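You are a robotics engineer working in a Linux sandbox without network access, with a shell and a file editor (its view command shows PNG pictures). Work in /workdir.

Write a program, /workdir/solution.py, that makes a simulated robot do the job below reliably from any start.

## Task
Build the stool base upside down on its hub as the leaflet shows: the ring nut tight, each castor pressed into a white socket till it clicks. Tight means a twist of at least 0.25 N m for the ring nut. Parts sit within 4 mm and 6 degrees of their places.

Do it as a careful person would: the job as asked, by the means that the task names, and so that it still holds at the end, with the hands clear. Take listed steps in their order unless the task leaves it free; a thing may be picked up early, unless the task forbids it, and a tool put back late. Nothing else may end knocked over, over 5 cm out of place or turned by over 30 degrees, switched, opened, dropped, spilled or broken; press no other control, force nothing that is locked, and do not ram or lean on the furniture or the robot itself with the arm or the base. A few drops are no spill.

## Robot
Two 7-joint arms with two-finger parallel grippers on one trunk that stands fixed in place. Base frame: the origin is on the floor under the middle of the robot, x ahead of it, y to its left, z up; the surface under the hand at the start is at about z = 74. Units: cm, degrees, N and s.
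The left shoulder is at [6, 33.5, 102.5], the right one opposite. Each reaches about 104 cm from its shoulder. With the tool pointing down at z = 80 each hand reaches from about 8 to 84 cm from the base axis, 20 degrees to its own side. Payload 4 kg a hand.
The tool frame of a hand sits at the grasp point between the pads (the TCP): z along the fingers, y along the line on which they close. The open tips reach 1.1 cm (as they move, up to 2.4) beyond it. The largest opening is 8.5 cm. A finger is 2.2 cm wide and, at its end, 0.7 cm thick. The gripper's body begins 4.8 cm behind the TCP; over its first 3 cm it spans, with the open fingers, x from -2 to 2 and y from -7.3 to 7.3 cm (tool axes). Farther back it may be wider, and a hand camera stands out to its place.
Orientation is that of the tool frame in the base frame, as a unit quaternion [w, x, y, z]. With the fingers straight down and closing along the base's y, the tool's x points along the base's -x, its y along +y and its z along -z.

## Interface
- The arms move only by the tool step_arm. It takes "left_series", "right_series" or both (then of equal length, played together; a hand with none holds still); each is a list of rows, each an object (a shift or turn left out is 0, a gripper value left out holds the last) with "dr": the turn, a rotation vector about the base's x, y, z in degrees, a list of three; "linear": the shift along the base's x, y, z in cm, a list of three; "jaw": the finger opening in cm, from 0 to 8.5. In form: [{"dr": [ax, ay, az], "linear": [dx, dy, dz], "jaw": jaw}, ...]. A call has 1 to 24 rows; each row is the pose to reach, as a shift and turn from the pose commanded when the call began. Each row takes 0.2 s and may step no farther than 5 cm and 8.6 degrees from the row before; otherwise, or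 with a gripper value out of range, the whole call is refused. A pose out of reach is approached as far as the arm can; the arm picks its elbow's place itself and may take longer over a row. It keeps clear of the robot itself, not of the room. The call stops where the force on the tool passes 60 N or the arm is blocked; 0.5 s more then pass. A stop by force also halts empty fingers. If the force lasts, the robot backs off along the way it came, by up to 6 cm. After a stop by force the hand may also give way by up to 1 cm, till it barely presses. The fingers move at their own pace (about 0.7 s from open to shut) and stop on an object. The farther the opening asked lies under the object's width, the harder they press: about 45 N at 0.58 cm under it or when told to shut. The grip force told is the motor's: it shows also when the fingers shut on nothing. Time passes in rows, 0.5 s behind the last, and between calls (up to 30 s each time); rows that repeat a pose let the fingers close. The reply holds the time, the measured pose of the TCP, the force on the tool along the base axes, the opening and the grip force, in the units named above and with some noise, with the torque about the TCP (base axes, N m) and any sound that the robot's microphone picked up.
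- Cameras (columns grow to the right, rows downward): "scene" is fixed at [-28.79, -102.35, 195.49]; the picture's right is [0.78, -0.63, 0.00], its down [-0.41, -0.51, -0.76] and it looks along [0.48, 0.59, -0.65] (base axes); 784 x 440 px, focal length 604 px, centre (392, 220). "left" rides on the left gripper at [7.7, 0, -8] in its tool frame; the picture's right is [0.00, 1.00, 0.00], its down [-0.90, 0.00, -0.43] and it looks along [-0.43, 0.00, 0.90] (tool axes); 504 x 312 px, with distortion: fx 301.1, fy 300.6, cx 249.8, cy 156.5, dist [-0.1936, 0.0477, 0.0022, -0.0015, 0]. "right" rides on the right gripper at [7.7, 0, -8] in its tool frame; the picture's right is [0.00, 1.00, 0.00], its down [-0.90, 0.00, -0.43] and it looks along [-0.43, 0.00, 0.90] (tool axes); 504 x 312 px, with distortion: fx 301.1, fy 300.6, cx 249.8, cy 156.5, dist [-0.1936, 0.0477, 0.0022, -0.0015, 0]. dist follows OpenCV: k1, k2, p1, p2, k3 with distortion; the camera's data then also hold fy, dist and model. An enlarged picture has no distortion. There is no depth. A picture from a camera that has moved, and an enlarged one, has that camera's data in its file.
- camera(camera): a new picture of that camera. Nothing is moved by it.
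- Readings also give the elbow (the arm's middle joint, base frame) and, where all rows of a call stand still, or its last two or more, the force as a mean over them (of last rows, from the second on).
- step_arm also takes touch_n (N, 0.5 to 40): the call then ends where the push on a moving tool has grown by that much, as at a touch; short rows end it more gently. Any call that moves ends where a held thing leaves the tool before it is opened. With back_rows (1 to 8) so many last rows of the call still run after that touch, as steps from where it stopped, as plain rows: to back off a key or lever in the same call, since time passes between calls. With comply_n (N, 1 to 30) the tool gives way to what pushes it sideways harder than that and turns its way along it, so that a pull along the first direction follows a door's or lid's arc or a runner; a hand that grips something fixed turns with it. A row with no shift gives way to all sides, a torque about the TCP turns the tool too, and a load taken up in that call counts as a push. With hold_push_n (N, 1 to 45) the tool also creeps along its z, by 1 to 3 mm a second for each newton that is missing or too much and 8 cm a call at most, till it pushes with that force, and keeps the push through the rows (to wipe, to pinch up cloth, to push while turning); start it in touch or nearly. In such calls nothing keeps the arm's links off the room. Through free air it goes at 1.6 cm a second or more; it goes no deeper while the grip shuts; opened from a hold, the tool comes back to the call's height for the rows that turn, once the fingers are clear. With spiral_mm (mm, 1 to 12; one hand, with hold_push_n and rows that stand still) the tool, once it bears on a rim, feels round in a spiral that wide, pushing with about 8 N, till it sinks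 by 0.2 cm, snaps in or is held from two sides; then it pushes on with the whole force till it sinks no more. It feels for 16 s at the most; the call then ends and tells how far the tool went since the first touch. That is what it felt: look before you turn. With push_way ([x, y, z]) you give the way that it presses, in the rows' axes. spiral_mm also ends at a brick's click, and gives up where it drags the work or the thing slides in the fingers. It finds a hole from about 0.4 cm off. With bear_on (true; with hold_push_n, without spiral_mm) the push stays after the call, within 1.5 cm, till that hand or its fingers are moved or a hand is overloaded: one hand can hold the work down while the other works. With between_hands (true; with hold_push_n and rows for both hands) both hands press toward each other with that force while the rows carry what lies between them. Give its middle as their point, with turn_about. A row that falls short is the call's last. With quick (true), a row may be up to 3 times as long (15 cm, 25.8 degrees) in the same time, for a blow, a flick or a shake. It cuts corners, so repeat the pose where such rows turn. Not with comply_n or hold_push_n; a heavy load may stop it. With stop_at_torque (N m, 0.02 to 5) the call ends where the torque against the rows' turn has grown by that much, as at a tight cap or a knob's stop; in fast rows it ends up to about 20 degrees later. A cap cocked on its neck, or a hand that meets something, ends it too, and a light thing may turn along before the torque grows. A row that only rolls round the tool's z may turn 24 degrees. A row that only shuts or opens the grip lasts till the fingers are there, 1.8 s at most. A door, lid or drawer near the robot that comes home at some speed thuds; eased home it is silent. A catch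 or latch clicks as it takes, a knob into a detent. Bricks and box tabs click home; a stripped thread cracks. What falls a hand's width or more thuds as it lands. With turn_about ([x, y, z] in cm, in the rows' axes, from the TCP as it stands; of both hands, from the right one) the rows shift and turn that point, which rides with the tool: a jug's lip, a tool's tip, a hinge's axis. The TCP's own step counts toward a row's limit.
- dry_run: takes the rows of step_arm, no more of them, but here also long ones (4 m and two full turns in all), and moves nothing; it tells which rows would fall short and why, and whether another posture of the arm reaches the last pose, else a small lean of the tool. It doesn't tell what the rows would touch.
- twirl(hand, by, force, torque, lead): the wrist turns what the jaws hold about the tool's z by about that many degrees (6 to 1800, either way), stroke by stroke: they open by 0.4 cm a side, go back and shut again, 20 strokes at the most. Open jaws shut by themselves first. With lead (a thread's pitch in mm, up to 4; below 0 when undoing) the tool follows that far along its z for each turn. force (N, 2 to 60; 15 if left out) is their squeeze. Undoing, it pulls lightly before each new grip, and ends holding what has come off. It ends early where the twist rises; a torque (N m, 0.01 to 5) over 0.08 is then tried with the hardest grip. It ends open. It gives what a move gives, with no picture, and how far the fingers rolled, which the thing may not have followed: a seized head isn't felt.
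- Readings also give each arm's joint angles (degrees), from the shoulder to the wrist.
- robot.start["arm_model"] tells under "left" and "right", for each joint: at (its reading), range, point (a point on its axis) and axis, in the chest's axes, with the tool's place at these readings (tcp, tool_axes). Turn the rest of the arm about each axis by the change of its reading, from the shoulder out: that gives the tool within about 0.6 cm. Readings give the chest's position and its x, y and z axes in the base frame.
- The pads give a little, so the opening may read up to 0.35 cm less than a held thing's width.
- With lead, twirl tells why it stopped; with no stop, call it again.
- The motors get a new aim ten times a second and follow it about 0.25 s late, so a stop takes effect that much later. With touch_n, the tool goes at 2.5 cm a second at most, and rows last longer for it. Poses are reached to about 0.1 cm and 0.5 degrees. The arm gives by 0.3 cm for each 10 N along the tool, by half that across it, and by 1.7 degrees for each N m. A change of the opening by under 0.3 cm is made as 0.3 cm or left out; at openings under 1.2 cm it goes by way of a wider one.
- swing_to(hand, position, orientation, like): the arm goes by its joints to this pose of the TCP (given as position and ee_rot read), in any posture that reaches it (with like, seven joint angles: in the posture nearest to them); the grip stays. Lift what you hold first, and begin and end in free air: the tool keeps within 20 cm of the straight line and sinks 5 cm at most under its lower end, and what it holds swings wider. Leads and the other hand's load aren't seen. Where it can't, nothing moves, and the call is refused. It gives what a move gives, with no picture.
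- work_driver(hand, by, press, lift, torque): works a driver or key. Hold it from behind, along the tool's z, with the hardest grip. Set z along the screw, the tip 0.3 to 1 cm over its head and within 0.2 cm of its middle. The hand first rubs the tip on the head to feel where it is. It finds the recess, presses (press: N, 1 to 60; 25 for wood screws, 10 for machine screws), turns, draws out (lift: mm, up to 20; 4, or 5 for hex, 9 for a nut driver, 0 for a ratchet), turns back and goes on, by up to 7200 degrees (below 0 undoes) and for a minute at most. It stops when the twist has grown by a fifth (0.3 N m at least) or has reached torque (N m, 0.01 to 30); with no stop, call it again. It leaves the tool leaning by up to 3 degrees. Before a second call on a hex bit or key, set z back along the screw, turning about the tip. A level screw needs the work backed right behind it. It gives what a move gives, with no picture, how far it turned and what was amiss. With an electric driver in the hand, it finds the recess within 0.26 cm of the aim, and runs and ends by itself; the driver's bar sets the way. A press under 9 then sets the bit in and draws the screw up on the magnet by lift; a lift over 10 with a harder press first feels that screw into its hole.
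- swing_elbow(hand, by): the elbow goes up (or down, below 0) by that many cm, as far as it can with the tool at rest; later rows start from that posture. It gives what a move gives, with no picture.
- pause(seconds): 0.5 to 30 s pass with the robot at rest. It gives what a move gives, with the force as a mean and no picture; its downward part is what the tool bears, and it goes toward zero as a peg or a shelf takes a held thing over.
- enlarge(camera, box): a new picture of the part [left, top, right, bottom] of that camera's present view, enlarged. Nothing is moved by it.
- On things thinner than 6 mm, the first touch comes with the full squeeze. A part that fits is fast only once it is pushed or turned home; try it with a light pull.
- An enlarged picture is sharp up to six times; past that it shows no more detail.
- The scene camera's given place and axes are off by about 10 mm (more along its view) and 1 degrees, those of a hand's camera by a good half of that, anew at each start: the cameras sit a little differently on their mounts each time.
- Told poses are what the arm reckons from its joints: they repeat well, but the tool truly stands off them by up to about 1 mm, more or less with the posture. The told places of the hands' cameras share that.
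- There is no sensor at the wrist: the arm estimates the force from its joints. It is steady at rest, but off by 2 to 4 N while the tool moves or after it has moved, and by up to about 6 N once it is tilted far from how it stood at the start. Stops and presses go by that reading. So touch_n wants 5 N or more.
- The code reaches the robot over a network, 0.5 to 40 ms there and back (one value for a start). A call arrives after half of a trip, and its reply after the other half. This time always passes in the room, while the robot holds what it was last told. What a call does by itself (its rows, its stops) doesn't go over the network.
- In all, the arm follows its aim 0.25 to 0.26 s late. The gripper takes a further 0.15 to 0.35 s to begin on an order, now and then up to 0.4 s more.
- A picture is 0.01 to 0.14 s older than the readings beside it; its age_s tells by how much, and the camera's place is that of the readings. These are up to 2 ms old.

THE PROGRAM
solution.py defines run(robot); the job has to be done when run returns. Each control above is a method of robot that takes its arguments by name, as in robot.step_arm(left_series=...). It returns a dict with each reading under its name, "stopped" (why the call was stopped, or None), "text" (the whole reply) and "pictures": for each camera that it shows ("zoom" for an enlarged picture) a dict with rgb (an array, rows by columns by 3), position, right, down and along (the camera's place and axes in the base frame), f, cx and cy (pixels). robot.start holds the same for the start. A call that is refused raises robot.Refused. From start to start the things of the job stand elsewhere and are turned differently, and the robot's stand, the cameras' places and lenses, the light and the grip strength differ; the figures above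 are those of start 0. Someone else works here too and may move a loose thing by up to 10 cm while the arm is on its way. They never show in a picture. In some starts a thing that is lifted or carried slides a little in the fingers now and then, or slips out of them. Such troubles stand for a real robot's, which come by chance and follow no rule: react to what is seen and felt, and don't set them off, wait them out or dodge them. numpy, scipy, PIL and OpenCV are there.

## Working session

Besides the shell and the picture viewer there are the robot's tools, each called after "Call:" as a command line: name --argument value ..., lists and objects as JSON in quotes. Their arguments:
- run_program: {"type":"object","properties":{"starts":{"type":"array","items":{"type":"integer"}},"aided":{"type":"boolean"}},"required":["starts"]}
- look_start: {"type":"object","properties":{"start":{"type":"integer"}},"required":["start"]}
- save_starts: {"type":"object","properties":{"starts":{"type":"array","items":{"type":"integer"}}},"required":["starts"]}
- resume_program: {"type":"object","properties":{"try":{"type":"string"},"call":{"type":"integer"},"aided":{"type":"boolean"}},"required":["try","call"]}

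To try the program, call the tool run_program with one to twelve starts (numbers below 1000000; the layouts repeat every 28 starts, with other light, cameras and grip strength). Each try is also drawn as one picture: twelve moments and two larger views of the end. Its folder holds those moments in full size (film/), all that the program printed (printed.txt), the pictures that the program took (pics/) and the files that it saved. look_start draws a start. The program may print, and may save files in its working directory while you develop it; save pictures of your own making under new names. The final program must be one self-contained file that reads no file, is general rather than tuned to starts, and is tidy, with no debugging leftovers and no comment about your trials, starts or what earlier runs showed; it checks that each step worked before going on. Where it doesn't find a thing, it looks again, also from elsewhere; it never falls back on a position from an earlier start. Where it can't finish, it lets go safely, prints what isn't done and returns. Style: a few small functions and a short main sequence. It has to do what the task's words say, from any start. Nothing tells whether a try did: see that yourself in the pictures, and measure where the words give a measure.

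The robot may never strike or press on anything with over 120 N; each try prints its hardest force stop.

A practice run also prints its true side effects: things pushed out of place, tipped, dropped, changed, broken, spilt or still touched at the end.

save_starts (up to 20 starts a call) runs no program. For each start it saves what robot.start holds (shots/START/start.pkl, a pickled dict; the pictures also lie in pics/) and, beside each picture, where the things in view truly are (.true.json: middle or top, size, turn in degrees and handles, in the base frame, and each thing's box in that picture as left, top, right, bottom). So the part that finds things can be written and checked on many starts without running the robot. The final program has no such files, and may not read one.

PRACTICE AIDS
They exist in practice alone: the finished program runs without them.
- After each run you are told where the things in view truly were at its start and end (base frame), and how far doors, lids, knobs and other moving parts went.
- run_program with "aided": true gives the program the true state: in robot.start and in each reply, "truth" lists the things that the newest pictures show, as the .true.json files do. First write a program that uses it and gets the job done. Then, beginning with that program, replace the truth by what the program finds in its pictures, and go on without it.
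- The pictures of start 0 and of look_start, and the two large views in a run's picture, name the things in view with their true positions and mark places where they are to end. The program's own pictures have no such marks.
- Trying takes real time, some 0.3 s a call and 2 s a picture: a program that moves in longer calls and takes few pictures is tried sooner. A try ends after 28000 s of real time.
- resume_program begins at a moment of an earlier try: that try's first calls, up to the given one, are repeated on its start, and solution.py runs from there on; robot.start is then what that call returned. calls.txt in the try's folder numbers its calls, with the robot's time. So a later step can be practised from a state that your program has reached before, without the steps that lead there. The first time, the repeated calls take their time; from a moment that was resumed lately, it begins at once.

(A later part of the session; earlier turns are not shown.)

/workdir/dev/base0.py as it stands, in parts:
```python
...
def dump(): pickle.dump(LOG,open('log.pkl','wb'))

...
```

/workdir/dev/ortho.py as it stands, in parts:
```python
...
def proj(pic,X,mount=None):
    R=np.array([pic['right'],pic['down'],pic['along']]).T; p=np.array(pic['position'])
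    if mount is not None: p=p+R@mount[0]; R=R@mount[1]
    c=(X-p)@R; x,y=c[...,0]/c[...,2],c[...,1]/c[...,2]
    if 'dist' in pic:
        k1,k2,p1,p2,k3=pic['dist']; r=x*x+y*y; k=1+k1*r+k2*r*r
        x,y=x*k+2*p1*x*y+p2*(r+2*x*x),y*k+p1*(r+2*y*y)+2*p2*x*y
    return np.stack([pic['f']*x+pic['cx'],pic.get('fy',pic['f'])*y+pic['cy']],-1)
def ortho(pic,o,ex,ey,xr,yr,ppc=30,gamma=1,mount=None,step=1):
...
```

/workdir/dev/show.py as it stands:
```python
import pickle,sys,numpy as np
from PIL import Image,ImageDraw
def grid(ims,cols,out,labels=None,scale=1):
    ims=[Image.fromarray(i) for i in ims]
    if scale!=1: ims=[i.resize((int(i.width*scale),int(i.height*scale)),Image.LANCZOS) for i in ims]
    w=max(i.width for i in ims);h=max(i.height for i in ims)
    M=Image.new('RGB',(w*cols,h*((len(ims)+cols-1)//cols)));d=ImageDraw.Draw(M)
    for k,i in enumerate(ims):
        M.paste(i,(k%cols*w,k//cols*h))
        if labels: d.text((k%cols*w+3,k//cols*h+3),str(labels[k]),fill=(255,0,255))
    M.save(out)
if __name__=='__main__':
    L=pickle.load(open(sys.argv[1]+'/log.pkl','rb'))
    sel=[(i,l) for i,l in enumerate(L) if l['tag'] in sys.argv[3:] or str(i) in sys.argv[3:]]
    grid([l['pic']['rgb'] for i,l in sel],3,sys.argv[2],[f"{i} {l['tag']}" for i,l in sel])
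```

View /workdir/v/a.png

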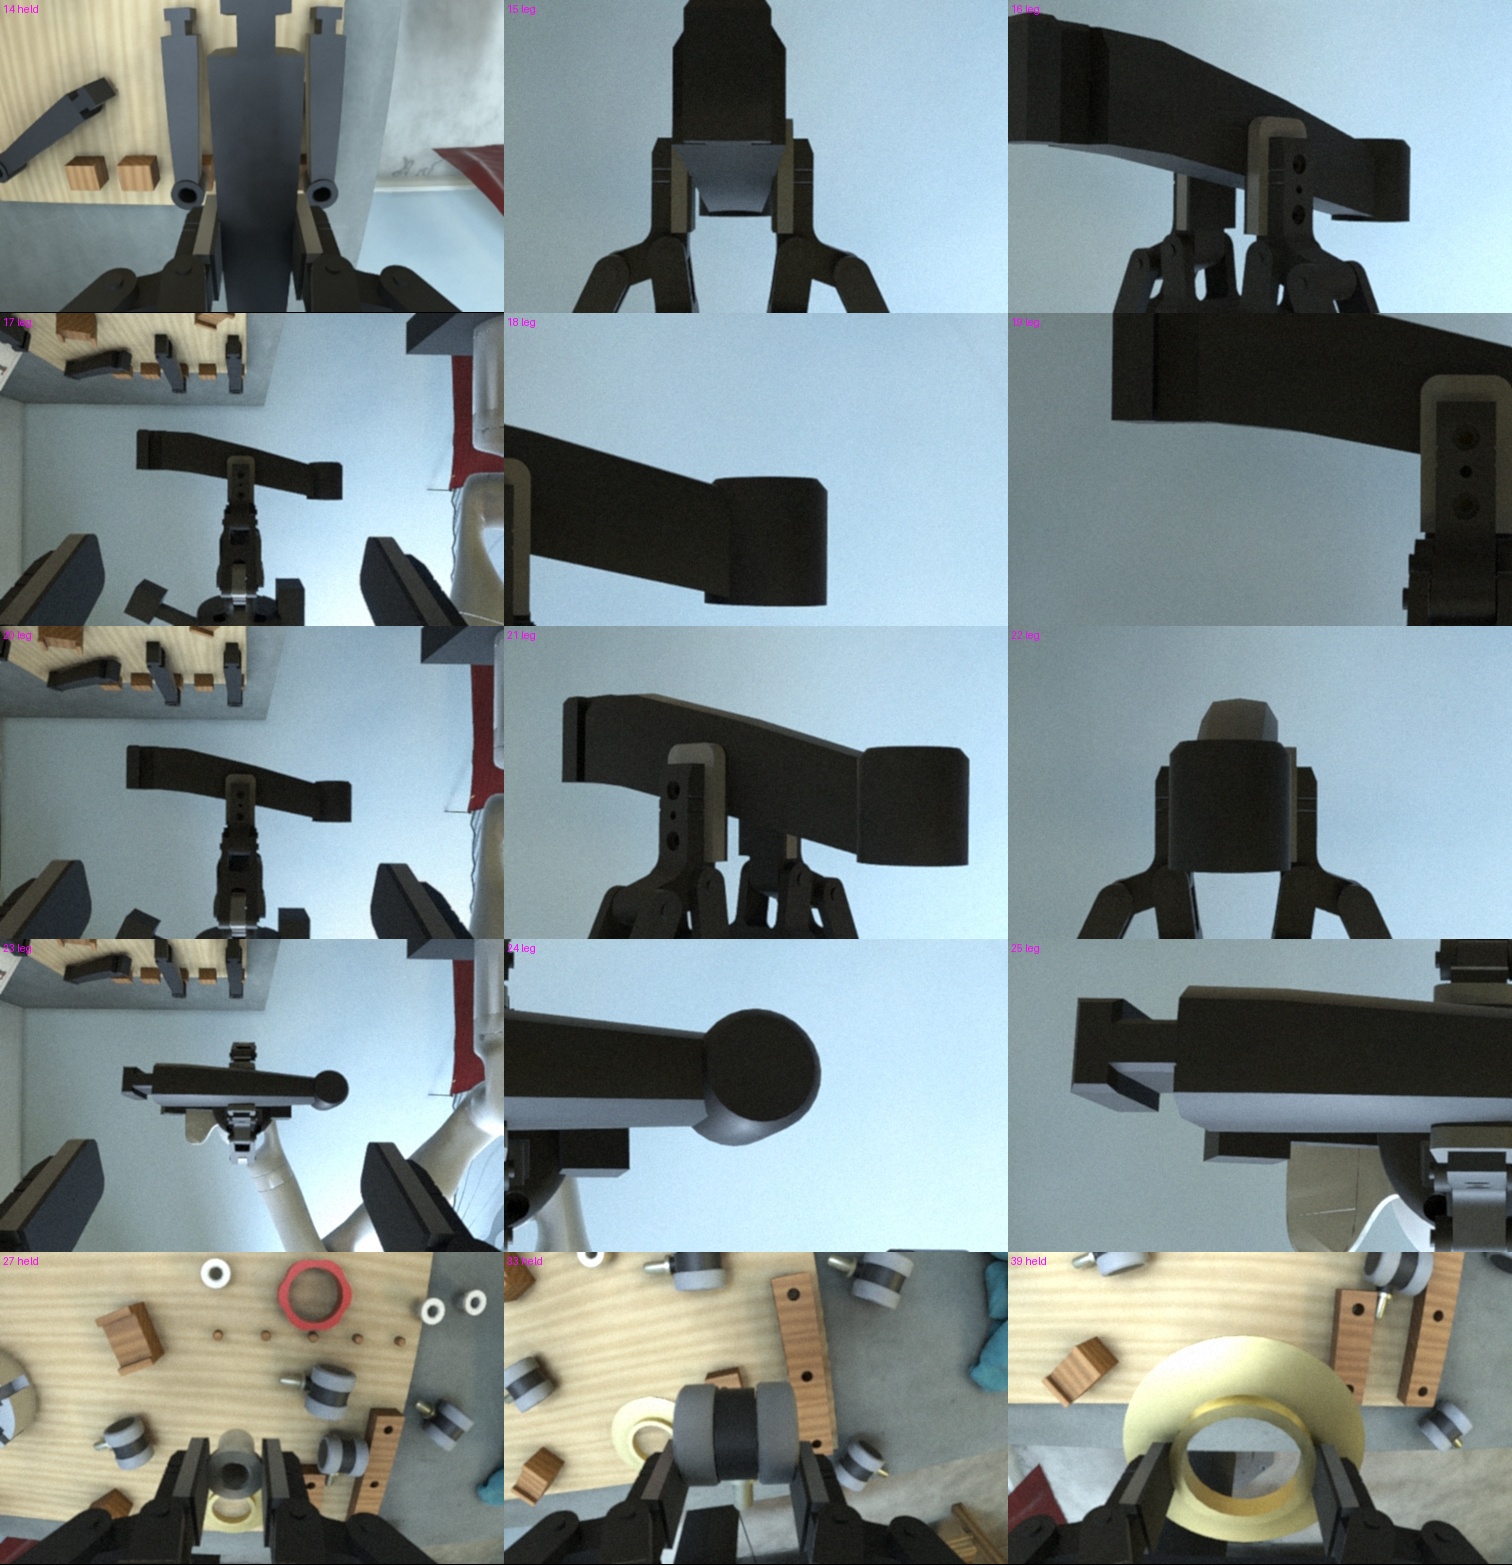

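View /workdir/v/b.png

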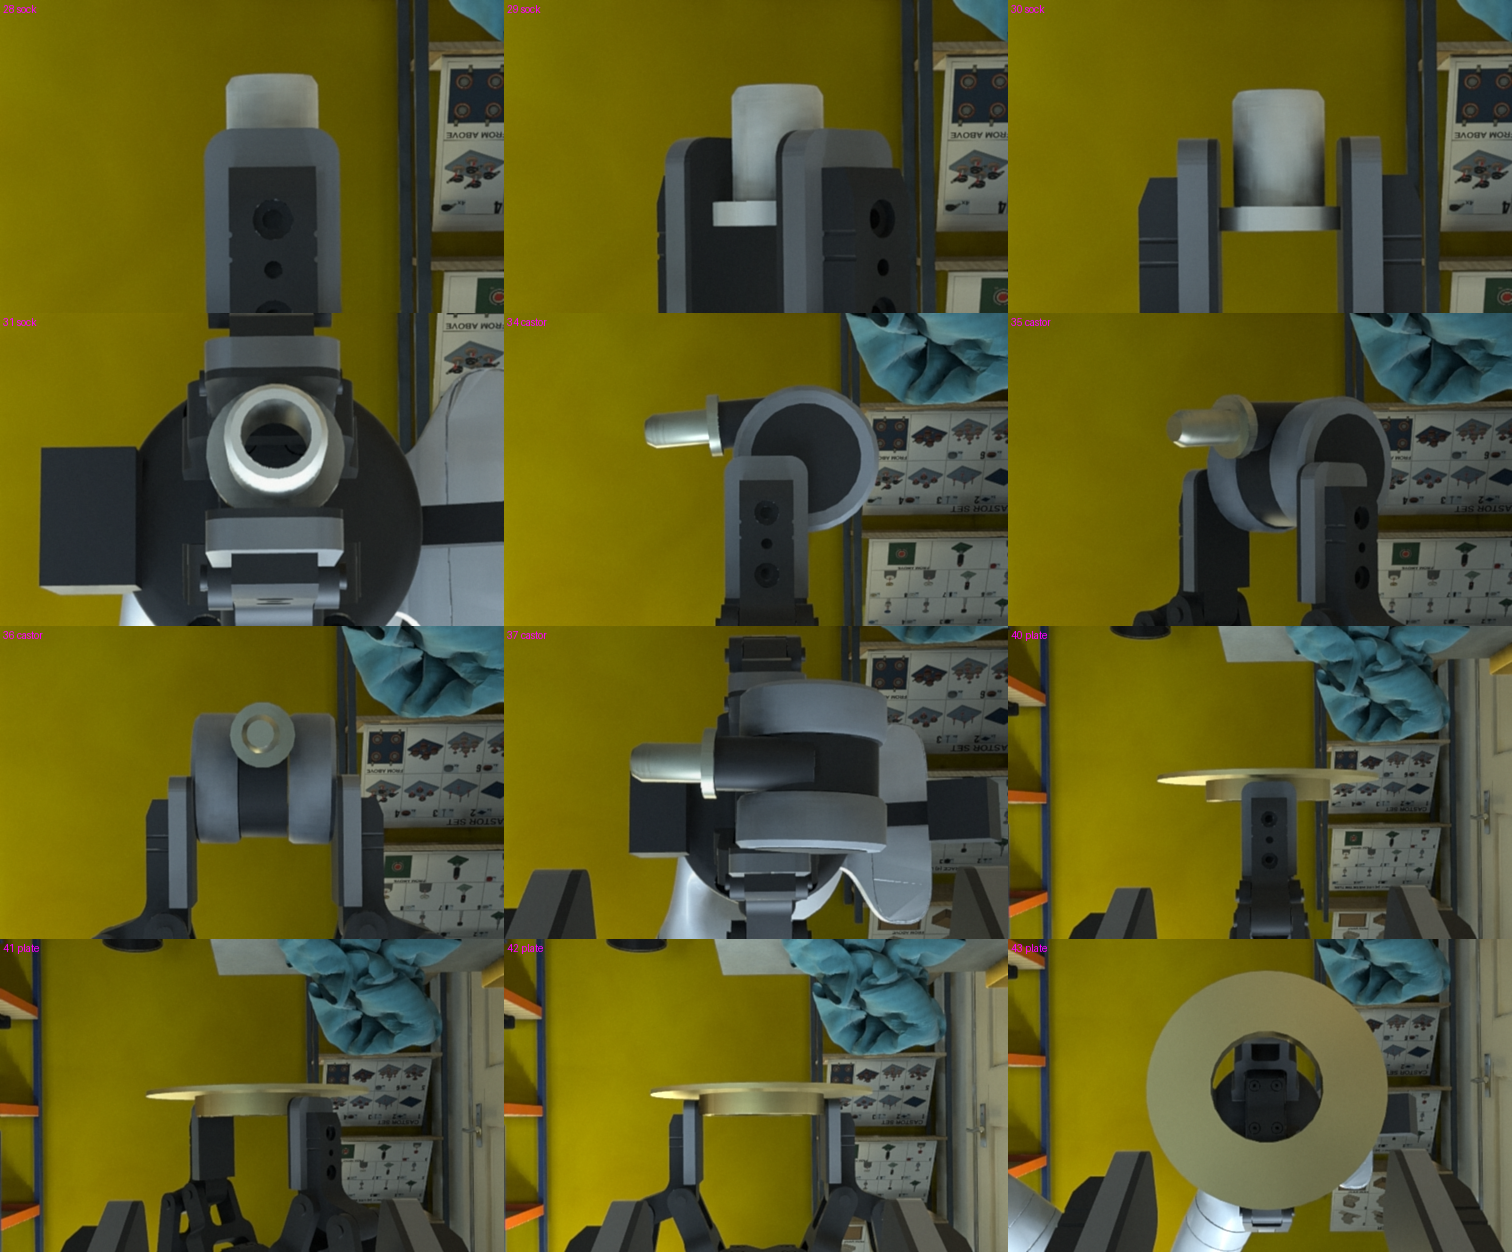

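```bash
cd /workdir/dev; python3 - <<'EOF'
from ortho import *; from show import grid
L=pickle.load(open('../runs/006_start1/log.pkl','rb'))
c=np.array([48,8,100.])
a=ortho(L[20]['pic'],c,[-1,0,0],[0,0,1],(-11,9),(-5.5,1.5),50,.45)
b=ortho(L[23]['pic'],c+[0,-3,0],[-1,0,0],[0,0,1],(-11,9),(-3,3),50,.45)
c2=np.array([48,-2,100.])
d=[ortho(L[30]['pic'],c2,[1,0,0],[0,0,1],(-1.6,1.9),(-4,-.5),100,.7,step=.5),ortho(L[34]['pic'],c2,[1,0,0],[0,0,1],(-4,4),(-4.5,1),100,.6,step=.5),ortho(L[36]['pic'],c2,[1,0,0],[0,0,1],(-2.2,2.8),(-4.5,1),100,.6,step=.5)]
h=ortho(L[2]['pic'],[67,10,78.6],[0,-1,0],[1,0,0],(-5.5,5.5),(-5.5,5.5),60,1)
M=np.zeros((1220,1660,3),np.uint8)
def put(i,x,y): M[y:y+i.shape[0],x:x+i.shape[1]]=i
put(a,0,0);put(b,0,355);put(h,1000,0);put(d[0],0,665);put(d[1],355,665);put(d[2],1160,665)
cv2.imwrite('../v/a.png',M[...,::-1])
EOF
```

```text
(no output)
```

View /workdir/v/a.png

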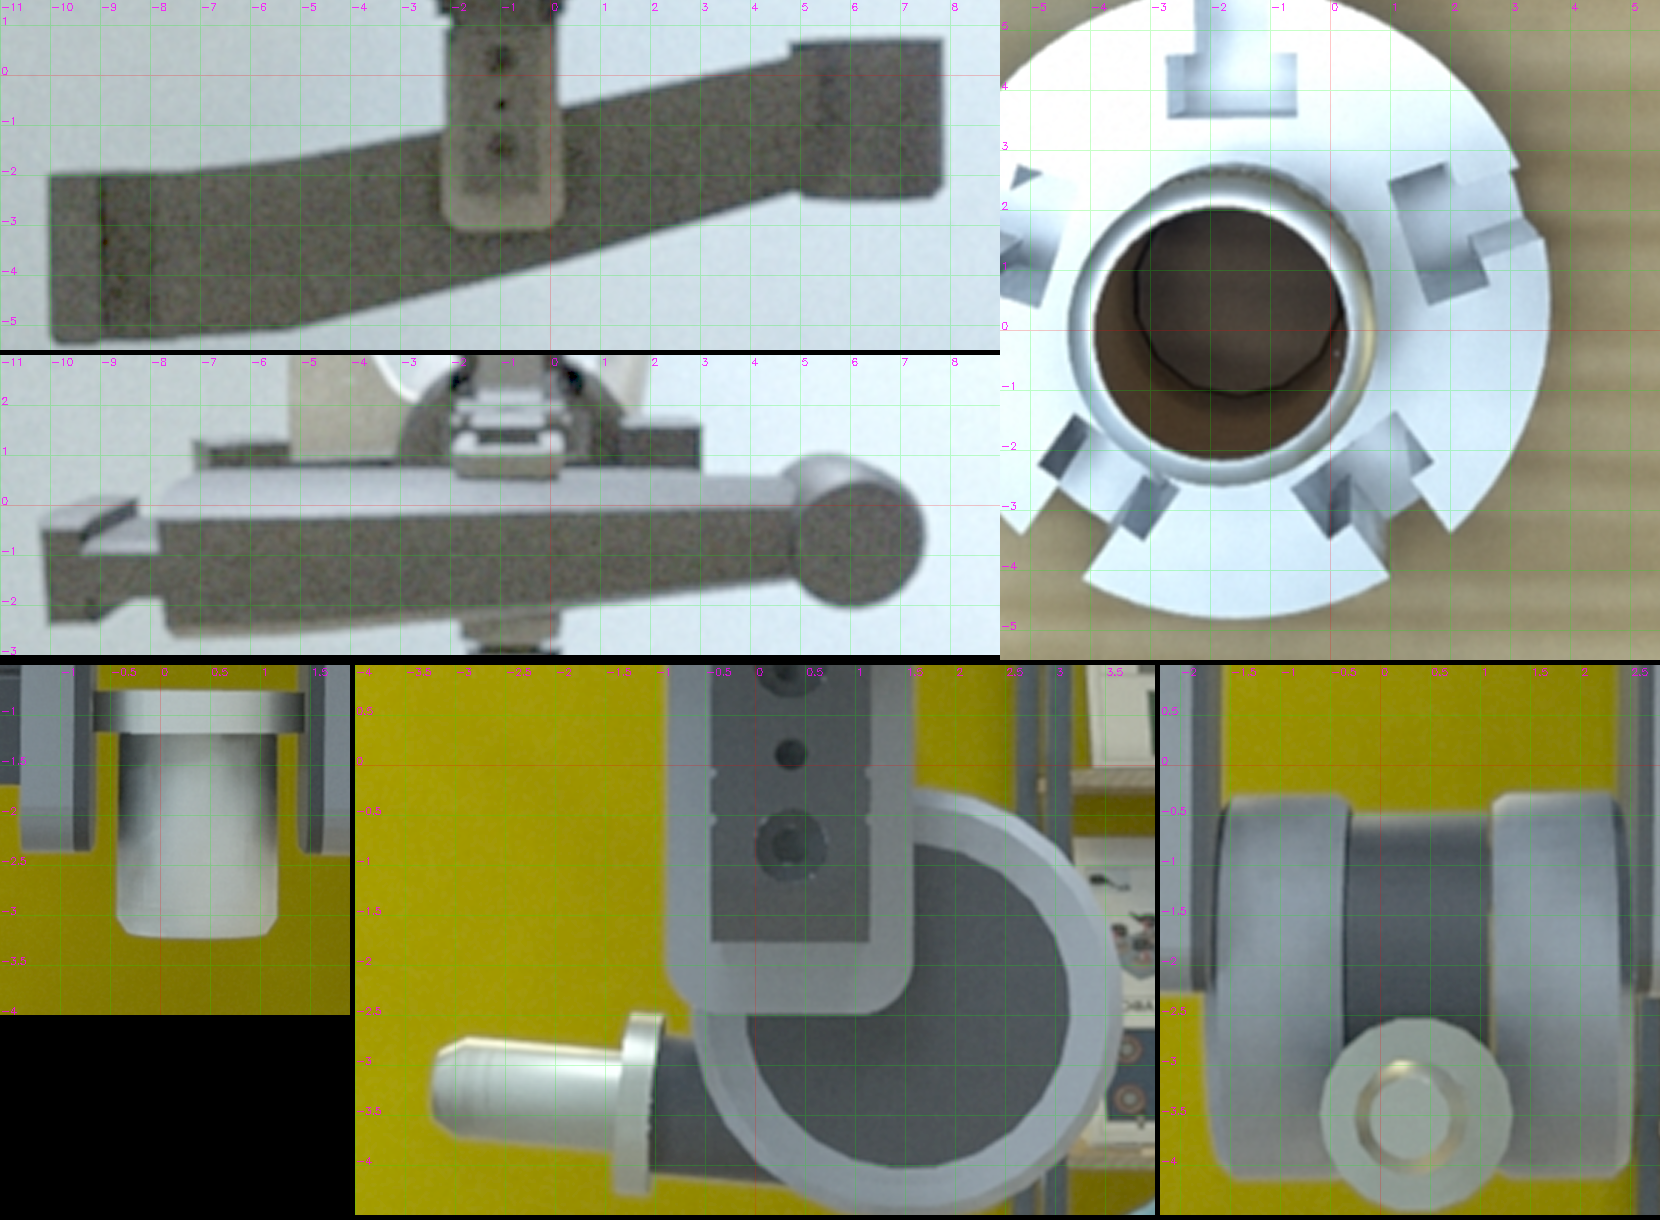

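```bash
cd /workdir; mkdir -p src; cat > src/10_geom.py <<'EOF'
import cv2
import numpy as np
from scipy import ndimage
from scipy.spatial import ConvexHull
from scipy.spatial.transform import Rotation

# ---------------------------------------------------------------- poses

X, Y, Z = np.eye(3)
norm = np.linalg.norm


def unit(v):
    return v / np.maximum(norm(v, axis=-1, keepdims=True), 1e-9)


def pose(shift=(0, 0, 0), turn=(0, 0, 0)):
    """A 4x4 pose (or a stack of them) from a shift and a rotation vector in degrees."""
    shift, turn = np.broadcast_arrays(np.array(shift, float), np.array(turn, float))
    T = np.zeros(shift.shape[:-1] + (4, 4))
    T[..., :3, :3] = Rotation.from_rotvec(np.radians(turn).reshape(-1, 3)).as_matrix().reshape(shift.shape + (3,))
    T[..., :3, 3], T[..., 3, 3] = shift, 1
    return T


def spin(axis, degrees):
    return pose(turn=np.multiply.outer(degrees, axis))


def inv(T):
    return np.linalg.inv(T)


def put(T, points):
    """Points of the frame T in its parent frame."""
    points = np.asarray(points, float)
    return points @ np.swapaxes(T[..., :3, :3], -1, -2) + (T[..., None, :3, 3] if points.ndim > 1 else T[..., :3, 3])


def turn_between(A, B):
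    """The rotation vector, in degrees about the base axes, that turns pose A as pose B is turned."""
    return np.degrees(Rotation.from_matrix(B[:3, :3] @ A[:3, :3].T).as_rotvec())


def angle(u, v):
    return np.degrees(np.arccos(np.clip(np.sum(unit(u) * unit(v), -1), -1, 1)))


def turned_about(T, point, turn):
    return pose(point) @ pose(turn=turn) @ pose(-np.asarray(point)) @ T


# ---------------------------------------------------------------- solids

def flat_distance(*outlines, pad=3.0, cell=0.02):
    """The signed distance to a flat region, as a function of its two coordinates."""
    corners = np.vstack(outlines)
    low = corners.min(0) - pad
    size = ((corners.max(0) + pad - low) / cell).astype(int)
    inside = np.zeros(size[::-1], np.uint8)
    for outline in outlines:
        cv2.fillPoly(inside, [np.round((outline - low) / cell * 16).astype(np.int32)], 1, shift=4)
    table = (cv2.distanceTransform(1 - inside, cv2.DIST_L2, 5) - cv2.distanceTransform(inside, cv2.DIST_L2, 5)) * cell

    def distance(u, v):
        i, j = (u - low[0]) / cell + 0.5, (v - low[1]) / cell + 0.5
        ci, cj = np.clip(i, 0, size[0] - 1), np.clip(j, 0, size[1] - 1)
        return table[cj.astype(int), ci.astype(int)] + np.maximum(abs(i - ci), abs(j - cj)) * cell
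    return distance


def edge_rows(a, b, n1, n2, spacing=0.2):
    """Samples of the edges a-b: place, direction, the normals of both faces, and length."""
    a, b, n1, n2 = (v.reshape(-1, 3) for v in np.broadcast_arrays(a, b, n1, n2))
    length = norm(b - a, axis=1)
    count = np.ceil(length / spacing - 0.017).astype(int)
    i = np.repeat(np.arange(len(a)), count)
    part = (np.arange(len(i)) - np.repeat(np.cumsum(count) - count, count) + 0.5) / count[i]
    return np.c_[a[i] + (b - a)[i] * part[:, None], unit(b - a)[i], n1[i], n2[i], length[i] / count[i]]


def lathe(profile, sides=48):
    """A closed (radius, height) profile, anticlockwise, turned about z."""
    profile = np.array(profile, float)
    flat = flat_distance(profile, profile * [-1, 1])
    a = np.arange(sides) * 2 * np.pi / sides
    step = unit(np.roll(profile, -1, 0) - profile)

    def ring(r, z, a):
        return np.stack(np.broadcast_arrays(r[:, None] * np.cos(a), r[:, None] * np.sin(a), z[:, None]), -1)
    V, N = ring(*profile.T, a), ring(step[:, 1], -step[:, 0], a + np.pi / sides)
    wall = (abs(step[:, 1]) > 0.05) & (profile[:, 0] + np.roll(profile[:, 0], -1) > 0)
    edges = np.vstack([edge_rows(V, np.roll(V, -1, 1), N, np.roll(N, 1, 0)),
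                       edge_rows(V[wall], np.roll(V, -1, 0)[wall], N[wall], np.roll(N, 1, 1)[wall])])
    return lambda p: flat(np.hypot(p[..., 0], p[..., 1]), p[..., 2]), edges


def prism(outline, low, high, bore=0.0):
    """An anticlockwise outline drawn out along z, with a round bore if one is given."""
    outline = np.array(outline, float)
    flat = flat_distance(outline)
    A, B = (np.c_[outline, np.full(len(outline), z)] for z in (low, high))
    N = unit(np.cross(np.roll(A, -1, 0) - A, Z))
    edges = np.vstack([edge_rows(A, np.roll(A, -1, 0), N, -Z), edge_rows(B, np.roll(B, -1, 0), N, Z),
                       edge_rows(A, B, N, np.roll(N, 1, 0))])

    def distance(p):
        d = np.maximum(flat(p[..., 0], p[..., 1]), np.maximum(low - p[..., 2], p[..., 2] - high))
        return np.maximum(d, bore - np.hypot(p[..., 0], p[..., 1])) if bore else d
    return distance, edges


def hull(corners):
    corners = np.array(corners, float)
    h = ConvexHull(corners)
    face, k = np.nonzero(h.neighbors > np.arange(len(h.neighbors))[:, None])
    n1, n2 = h.equations[face, :3], h.equations[h.neighbors[face, k], :3]
    bent = angle(n1, n2) > 2
    a, b = corners[h.simplices[face, (k + 1) % 3]], corners[h.simplices[face, (k + 2) % 3]]
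    planes = np.unique(h.equations.round(4), axis=0)
    return lambda p: (p @ planes[:, :3].T + planes[:, 3]).max(-1), edge_rows(a[bent], b[bent], n1[bent], n2[bent])


def box(xs, ys, zs):
    return hull([(x, y, z) for x in xs for y in ys for z in zs])


def placed(solid, T):
    distance, e = solid
    back, R = inv(T), T[:3, :3].T
    return lambda p: distance(put(back, p)), np.c_[put(T, e[:, :3]), e[:, 3:6] @ R, e[:, 6:9] @ R, e[:, 9:12] @ R, e[:, 12]]


class Shape:
    """A union of solids with samples of its edges."""

    def __init__(self, *solids):
        self.solids = [distance for distance, _ in solids]
        edges = np.vstack([edges for _, edges in solids])
        self.edges = edges[self.distance(edges[:, :3]) > -0.05]
        self.sharp = angle(self.edges[:, 6:9], self.edges[:, 9:12]) > 25
        self.low, self.high = edges[:, :3].min(0), edges[:, :3].max(0)
        self.middle = (self.low + self.high) / 2
        self.radius = norm(edges[:, :3] - self.middle, axis=1).max()

    def distance(self, points):
        return np.min([distance(points) for distance in self.solids], axis=0)

    def hides(self, points, eye):
        """Which of the points this shape hides from the eye (all in its own frame)."""
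        way = unit(eye - points)
        with np.errstate(divide="ignore", invalid="ignore"):
            t = np.stack([(self.low - points) / way, (self.high - points) / way])
        near, far = np.maximum(t.min(0).max(1), 0.15), t.max(0).min(1)
        hidden = near < far
        steps = near[hidden, None] + (far - near)[hidden, None] * np.linspace(0, 1, 24) ** 1.3
        hidden[hidden] = self.distance(points[hidden, None] + way[hidden, None] * steps[..., None]).min(1) < -0.06
        return hidden

    def outline(self, eye, spacing):
        """Indices of evenly spaced samples of the edges and contours that the eye sees."""
        e = self.edges
        sight = unit(eye - e[:, :3])
        a, b = np.sum(sight * e[:, 6:9], 1), np.sum(sight * e[:, 9:12], 1)
        i = np.flatnonzero((a * b < 0) | (self.sharp & (a > 0) & (b > 0)))
        run = np.cumsum(e[i, 12] * norm(np.cross(e[i, 3:6], sight[i]), axis=1)) // spacing
        i = i[np.diff(run, prepend=-1) > 0]
        return i[~self.hides(e[i, :3], eye)]


EOF
cat > dev/fitdev.py <<'EOF'
import sys,pickle
exec(open('/workdir/src/10_geom.py').read())
from show import grid
np.set_printoptions(precision=3,suppress=True,linewidth=170)
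def toolpose(l):
    T=np.eye(4);T[:3,:3]=l['R'];T[:3,3]=l['p'];return T
def skew(v): return np.array([[0,-v[2],v[1]],[v[2],0,-v[0]],[-v[1],v[0],0]])
class V:
    def __init__(s,l,parent=np.eye(4)):
        p=l['pic'];s.rgb=p['rgb'];s.hand=l['hand'];s.told=np.eye(4);s.told[:3]=np.array([p['right'],p['down'],p['along'],p['position']]).T
        s.f=p['f'];s.c=np.array([p['cx'],p['cy']])+C0;s.parent=parent
        if 'dist' in p:
            K=np.array([[p['f'],0,s.c[0]],[0,p['fy'],s.c[1]],[0,0,1]]);K2=K.copy();K2[1,1]=p['f']
            s.rgb=cv2.undistort(s.rgb,K,np.array(p['dist']),None,K2)
        s.img=cv2.GaussianBlur(np.sqrt(s.rgb.astype(np.float32)*255),(0,0),1.0)
C0=-0.5
def measure(v,uv,n,K):
    s=np.arange(-K-2,K+3);P=(uv[:,None]+n[:,None]*s[:,None]).astype(np.float32);t=n[:,None,::-1]*[1,-1]
    prof=sum(cv2.remap(v.img,*(P+t*k).astype(np.float32).transpose(2,0,1),cv2.INTER_LINEAR,borderMode=cv2.BORDER_REPLICATE) for k in(-1.5,0,1.5))/3
    g=norm(prof[:,2:]-prof[:,:-2],axis=2)/2;a,b,c=g[:,:-2],g[:,1:-1],g[:,2:]
    off=s[2:-2]+np.clip((a-c)/np.minimum(2*(a-2*b+c),-1e-6),-.5,.5)
    sc=np.where((b>=a)&(b>=c)&(b>2),b/(b+6)*np.exp(-(off/(K*.7))**2),0);j=sc.argmax(1);i=np.arange(len(j))
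    return off[i,j],np.where(sc[i,j]>0,b[i,j]/(b[i,j]+6),0)
def bundle(make,par,free,poses,obs,mounts,Ks=(20,14,10,7,5,4,3,3,3),freemount=True,out=None,psig=.3,skip=None,quiet=False):
    """obs: list of (view, pose index)"""
    par=dict(par);par0=dict(par);names=list(mounts);nP=len(poses);N=len(free)+6*nP+6*len(names)
    for it,K in enumerate(Ks):
        S=make(**par);D=[]
        for k in free:
            for h in(1e-4,-1e-4,3e-5):
                S2=make(**{**par,k:par[k]+h})
                if S2.edges.shape==S.edges.shape and abs(S2.edges[:,:3]-S.edges[:,:3]).max()<.01: D.append((S2.edges[:,:3]-S.edges[:,:3])/h);break
            else:
                from scipy.spatial import cKDTree
                S2=make(**{**par,k:par[k]+1e-4});d,j=cKDTree(S2.edges[:,:3]).query(S.edges[:,:3]);D.append(np.where(d[:,None]<.002,S2.edges[j,:3]-S.edges[:,:3],0)/1e-4)
        H=np.zeros((N,N));g=np.zeros(N);ims=[];stats=[]
        for v,pi in obs:
            C=v.told@mounts[v.hand];M=inv(C)@v.parent@poses[pi];eye=inv(M)[:3,3]
            i=S.outline(eye,4*norm(eye-S.middle)/v.f);e=S.edges[i]
            if skip is not None:
                k=~skip(v,put(v.parent@poses[pi],e[:,:3]),C[:3,3]);i=i[k];e=e[k]
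            c=put(M,e[:,:3]);uv=c[:,:2]/c[:,2:]*v.f+v.c
            k=(uv>3).all(1)&(uv<np.array(v.rgb.shape[1::-1])-4).all(1);i,e,c,uv=i[k],e[k],c[k],uv[k]
            if len(i)<3: continue
            t=e[:,3:6]@M[:3,:3].T;n=unit(np.cross(t,c)[:,:2])
            off,w=measure(v,uv,n,K);w=w/(1+(off/(K*.2))**2)**2
            Jc=np.c_[n,-np.sum(n*c[:,:2],1)/c[:,2]]*v.f/c[:,2:];Jo=Jc@M[:3,:3]
            J=np.zeros((len(i),N))
            for a,d in enumerate(D): J[:,a]=np.sum(Jo*d[i],1)
            o=len(free)+6*pi;J[:,o:o+6]=np.c_[Jo,np.radians(np.cross(e[:,:3]-S.middle,Jo))]
            if freemount: o=len(free)+6*nP+6*names.index(v.hand);J[:,o:o+6]=-np.c_[Jc,np.radians(np.cross(c,Jc))]
            H+=J.T@(J*w[:,None]);g+=J.T@(w*off);stats.append(np.median(abs(off)))
            if out and it==len(Ks)-1:
                im=cv2.resize(np.clip(v.img,0,255).astype(np.uint8),None,fx=2,fy=2,interpolation=cv2.INTER_CUBIC)
                for q,o_,w_ in zip(uv,off,w): cv2.circle(im,tuple(np.round((q*2+.5)*16).astype(int)),14,(0,255,0) if abs(o_)<1 and w_>0 else (255,0,0),-1,cv2.LINE_AA,4)
                ims.append(im)
        for a,k in enumerate(free): H[a,a]+=1/psig**2+(3000 if it<3 else 0);g[a]+=(par0[k]-par[k])/psig**2
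        d=np.linalg.solve(H+np.eye(N)*1.0,g)
        for a,k in enumerate(free): par[k]+=d[a]
        for a in range(nP): x=d[len(free)+6*a:][:6];poses[a]=poses[a]@pose(S.middle)@pose(x[:3],x[3:])@pose(-S.middle)
        for a,h in enumerate(names): x=d[len(free)+6*nP+6*a:][:6];mounts[h]=mounts[h]@pose(x[:3],x[3:])
    if not quiet:
        print('res',np.round(stats,2));print({k:round(float(par[k]),3) for k in free})
        for P in poses: print('pose',P[:3,3],turn_between(np.eye(4),P))
        if freemount:
            for h in names: print(h,mounts[h][:3,3],turn_between(np.eye(4),mounts[h]))
    return par,ims
EOF
cat > dev/fit_hub.py <<'EOF'
from fitdev import *
def hub(R=5.0,r0=2.9,r1=3.9,wh=1.0,wn=.6,depth=3.2,H=3.9,ro=2.2,ri=1.8,ht=3.0,ch=.2):
    a0=np.degrees(np.arcsin(wn/R));xn=np.sqrt(R*R-wn*wn)
    one=[(xn,-wn),(r1,-wn),(r1,-wh),(r0,-wh),(r0,wh),(r1,wh),(r1,wn)]+[(R*np.cos(a),R*np.sin(a)) for a in np.radians(np.linspace(a0,72-a0,11)[:-1])]
    one=np.c_[one,np.zeros(len(one))]
    out=np.vstack([put(spin(Z,72*k),one)[:,:2] for k in range(5)])
    d,e=prism(out,-depth,0,ri); e=e[e[:,2]>-depth+.01]
    return Shape((d,e),lathe([(ri,-.2),(ro,-.2),(ro,ht-ch),(ro-ch,ht),(ri,ht)]),)
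if __name__=='__main__':
    L=pickle.load(open('../runs/006_start1/log.pkl','rb'))
    vs=[V(l) for l in L if l['tag']=='hub']
    mounts={'left':np.eye(4),'right':np.eye(4)}
    par=dict(R=5.0,r0=2.9,r1=3.9,wh=1.0,wn=.6,ro=2.2,ri=1.85,ht=2.8,ch=.2)
    poses=[pose([67.3,11.6,79.0])]
    par,ims=bundle(hub,par,[],poses,[(v,0) for v in vs],mounts,Ks=(40,30,30,20,20,14,14,10))
    par,ims=bundle(hub,par,list(par),poses,[(v,0) for v in vs],mounts,Ks=(14,10,10,10,7,7,5,5,4,4,3,3),out=True)
    pickle.dump(mounts,open('mounts1.pkl','wb'))
    grid(ims,4,'../v/a.png',scale=.4)
EOF
cd dev; time python3 fit_hub.py
```

```text
res [3.57 3.23 1.46 1.28 3.67 3.54 3.2  2.06 3.56 2.83 1.92 1.89 1.78]
{}
pose [67.349 11.653 78.968] [-1.292  1.1    0.824]
left [-0.439 -0.328  0.678] [-0.716  0.627 -0.528]
right [0.193 0.309 0.6  ] [ 0.072  0.179 -0.53 ]
res [2.5  2.25 0.62 0.71 2.5  2.5  2.04 0.69 2.5  2.19 1.22 0.95 1.1 ]
{'R': 5.227, 'r0': 3.041, 'r1': 4.093, 'wh': 1.074, 'wn': 0.621, 'ro': 2.288, 'ri': 1.883, 'ht': 3.048, 'ch': 0.256}
pose [67.417 11.773 78.675] [-1.021  0.717  1.311]
left [-0.667 -0.436  0.126] [-0.792  0.906 -0.843]
right [0.092 0.284 0.087] [ 0.08   0.582 -1.919]
real	0m4.246s
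user	0m4.107s
sys	0m0.222s
```

View /workdir/v/a.png

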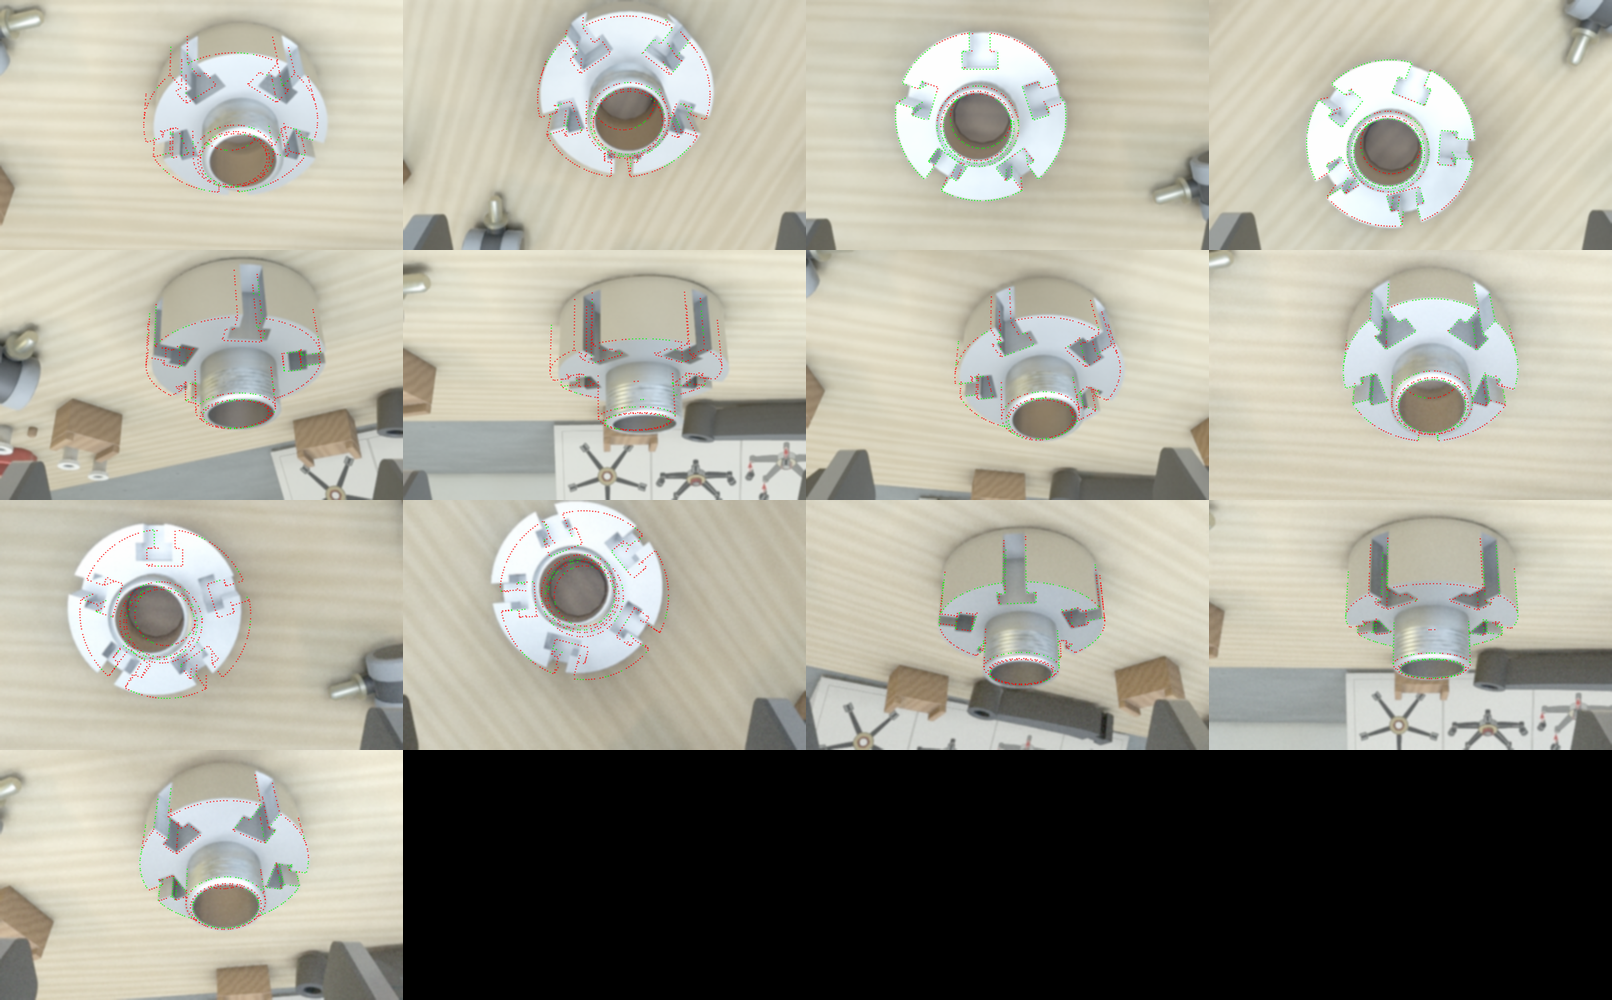

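```bash
cd /workdir; cat > dev/fitdev2.py <<'EOF'
from fitdev import *
from scipy.optimize import least_squares
def response(v,tol):
    gx,gy=[cv2.Sobel(v.img,-1,*k,ksize=3)/8 for k in((1,0),(0,1))]
    a,b,c=(gx*gx).sum(2),(gy*gy).sum(2),(gx*gy).sum(2);th=np.arctan2(2*c,a-b)/2;g=np.sqrt(a+b);s=g*g/(g*g+25)
    r=np.array([cv2.GaussianBlur(cv2.dilate(s*np.cos(th-k*np.pi/8)**8,np.ones((3,3))),(0,0),tol) for k in range(8)])
    return r-r.mean(0)
def shift(S,v,T,mount,span=2.,tol=2):
    C=v.told@mount;M=inv(C)@v.parent@T;eye=inv(M)[:3,3];e=S.edges[S.outline(eye,5*norm(eye-S.middle)/v.f)]
    c=put(M,e[:,:3]);n=unit(np.cross(e[:,3:6]@M[:3,:3].T,c)[:,:2]);k=np.round(np.arctan2(n[:,1],n[:,0])*8/np.pi).astype(int)%8
    r=response(v,tol);g=np.arange(-span,span,.06);m=put(M,S.middle)
    d=np.array([np.array([x,y,0])+unit(m)*z for x in g for y in g for z in(-.8,0,.8)])
    q=c[None]+d[:,None];uv=np.round(q[...,:2]/q[...,2:]*v.f+v.c).astype(int)
    sc=r[k,uv[...,1].clip(0,r.shape[1]-1),uv[...,0].clip(0,r.shape[2]-1)].mean(1)
    return inv(v.parent)@C@pose(d[sc.argmax()])@M
def handeye(vs,poses,mounts,scale=True):
    names=list(mounts);obs=[inv(v.told@mounts[v.hand])@P for v,P in zip(vs,poses)]
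    def res(x):
        Hh=poses[0]@pose(x[:3],x[3:6]);r=[]
        for v,O in zip(vs,obs):
            m=x[7+6*names.index(v.hand):][:6];O=O.copy();O[:3,3]*=1+x[6]*scale
            P=v.told@pose(m[:3],m[3:])@O;r+=[(P[:3,3]-Hh[:3,3])/.05,turn_between(Hh,P)/.2]
        return np.concatenate(r+[x[7:]/.5,x[6:7]])
    s=least_squares(res,np.zeros(7+6*len(names)));x=s.x
    print('scale',1+x[6],'hub',(poses[0]@pose(x[:3],x[3:6]))[:3,3],turn_between(np.eye(4),poses[0]@pose(x[:3],x[3:6])));print(x[7:].reshape(-1,6))
    print(s.fun[:6*len(vs)].reshape(-1,6)*[.05,.05,.05,.2,.2,.2])
    return {h:pose(x[7+6*i:][:3],x[10+6*i:][:3]) for i,h in enumerate(names)}
EOF
cd dev; python3 - <<'EOF'
from fitdev2 import *
from fit_hub import hub
L=pickle.load(open('../runs/006_start1/log.pkl','rb'))
vs=[V(l) for l in L if l['tag']=='hub']
mounts={'left':np.eye(4),'right':np.eye(4)}
par=dict(R=5.0,r0=2.9,r1=3.9,wh=1.02,wn=.6,ro=2.2,ri=1.8,ht=2.9,ch=.2)
S=hub(**par)
poses=[shift(S,v,pose([67.3,11.6,79.0]),np.eye(4)) for v in vs]
obs=[(v,i) for i,v in enumerate(vs)]
par,ims=bundle(hub,par,list(par)[1:],poses,obs,mounts,Ks=(8,7,6,5,5,4,4,3,3,3),out=True,freemount=False,quiet=True);print(par)
mounts=handeye(vs,poses,mounts)
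pickle.dump(mounts,open('mounts1.pkl','wb'))
grid([ims[i] for i in (1,2,4,5,8,11)],3,'../v/a.png',scale=.55)
EOF
```

```text
{'R': 5.0, 'r0': np.float64(2.904690436691193), 'r1': np.float64(3.908356693486956), 'wh': np.float64(1.0286026378592745), 'wn': np.float64(0.5845287850038274), 'ro': np.float64(2.2075377357308605), 'ri': np.float64(1.7867991339227411), 'ht': np.float64(2.9791707507342147), 'ch': np.float64(0.23173409413271703)}
scale 1.0393864617956026 hub [67.458 11.999 79.037] [-0.05  -0.011  0.137]
[[-0.214  0.255 -0.022  0.211 -0.306  0.351]
 [ 0.364  0.679  0.184  0.289  0.564 -0.703]]
[[-0.086 -0.068 -0.042 -0.065  0.014 -0.018]
 [-0.016 -0.096  0.011 -0.09  -0.105 -0.014]
 [-0.062 -0.067  0.075 -0.09   0.108 -0.013]
 [-0.063  0.001  0.031 -0.011  0.05  -0.071]
 [-0.01  -0.005 -0.066  0.071  0.045  0.101]
 [ 0.038  0.049 -0.029  0.023 -0.035  0.074]
 [-0.012 -0.04  -0.029 -0.013 -0.122 -0.062]
 [ 0.078  0.013 -0.01   0.072 -0.038  0.001]
 [ 0.052  0.094  0.105  0.026  0.085 -0.017]
 [-0.022  0.003  0.091  0.015 -0.011 -0.05 ]
 [ 0.048  0.045 -0.012  0.021  0.005 -0.021]
 [-0.012  0.045 -0.105 -0.028  0.078  0.062]
 [ 0.066  0.025 -0.021  0.069 -0.074  0.028]]
```

View /workdir/v/a.png

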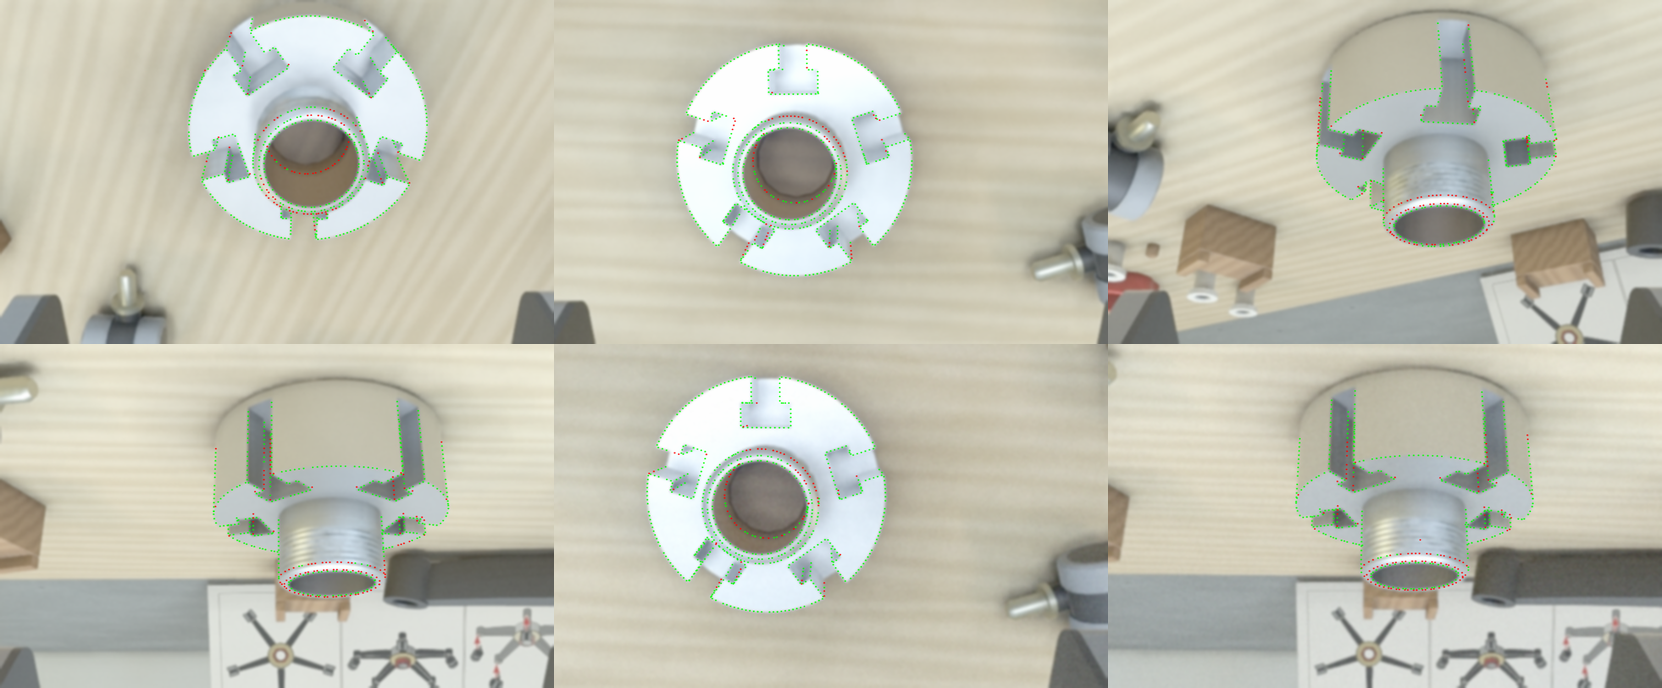

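```bash
cd /workdir/dev; cat > fit_parts.py <<'EOF'
from fitdev2 import *
from ortho import ortho
mounts=pickle.load(open('mounts1.pkl','rb'))
L=pickle.load(open('../runs/006_start1/log.pkl','rb'))
def mt(h): return (mounts[h][:3,3],mounts[h][:3,:3])
def O(i,*a,**k): return ortho(L[i]['pic'],*a,mount=mt(L[i]['hand']),**k)
c=np.array([48,8,100.])
a=O(19,c,[-1,0,0],[0,0,1],(-9.5,-2),(-4.5,0),100,.4,step=.5)
b=O(18,c,[-1,0,0],[0,0,1],(2,9.5),(-3.2,1.5),100,.4,step=.5)
d=O(15,c+[0,-8.3,0],[-1,0,0],[0,0,1],(-2,2),(-5,-1),100,.4,step=.5)
e=O(25,c+[0,-4.5,0],[-1,0,0],[0,0,1],(-9.5,-2),(-3,1),100,.4,step=.5)
f=O(22,c,[-1,0,0],[0,0,1],(-2,2),(-5,-1),100,.4,step=.5)
g=O(21,c+[3,3,0],[-1,0,0],[0,0,1],(-4,4),(-5,-1),100,.4,step=.5)
M=np.zeros((900,1560,3),np.uint8)
def pt(i,x,y): M[y:y+i.shape[0],x:x+i.shape[1]]=i
pt(a,0,0);pt(b,760,0);pt(d,0,480);pt(e,405,480);pt(f,1160,480)
cv2.imwrite('../v/a.png',M[...,::-1])
EOF
python3 fit_parts.py
```

```text
(no output)
```

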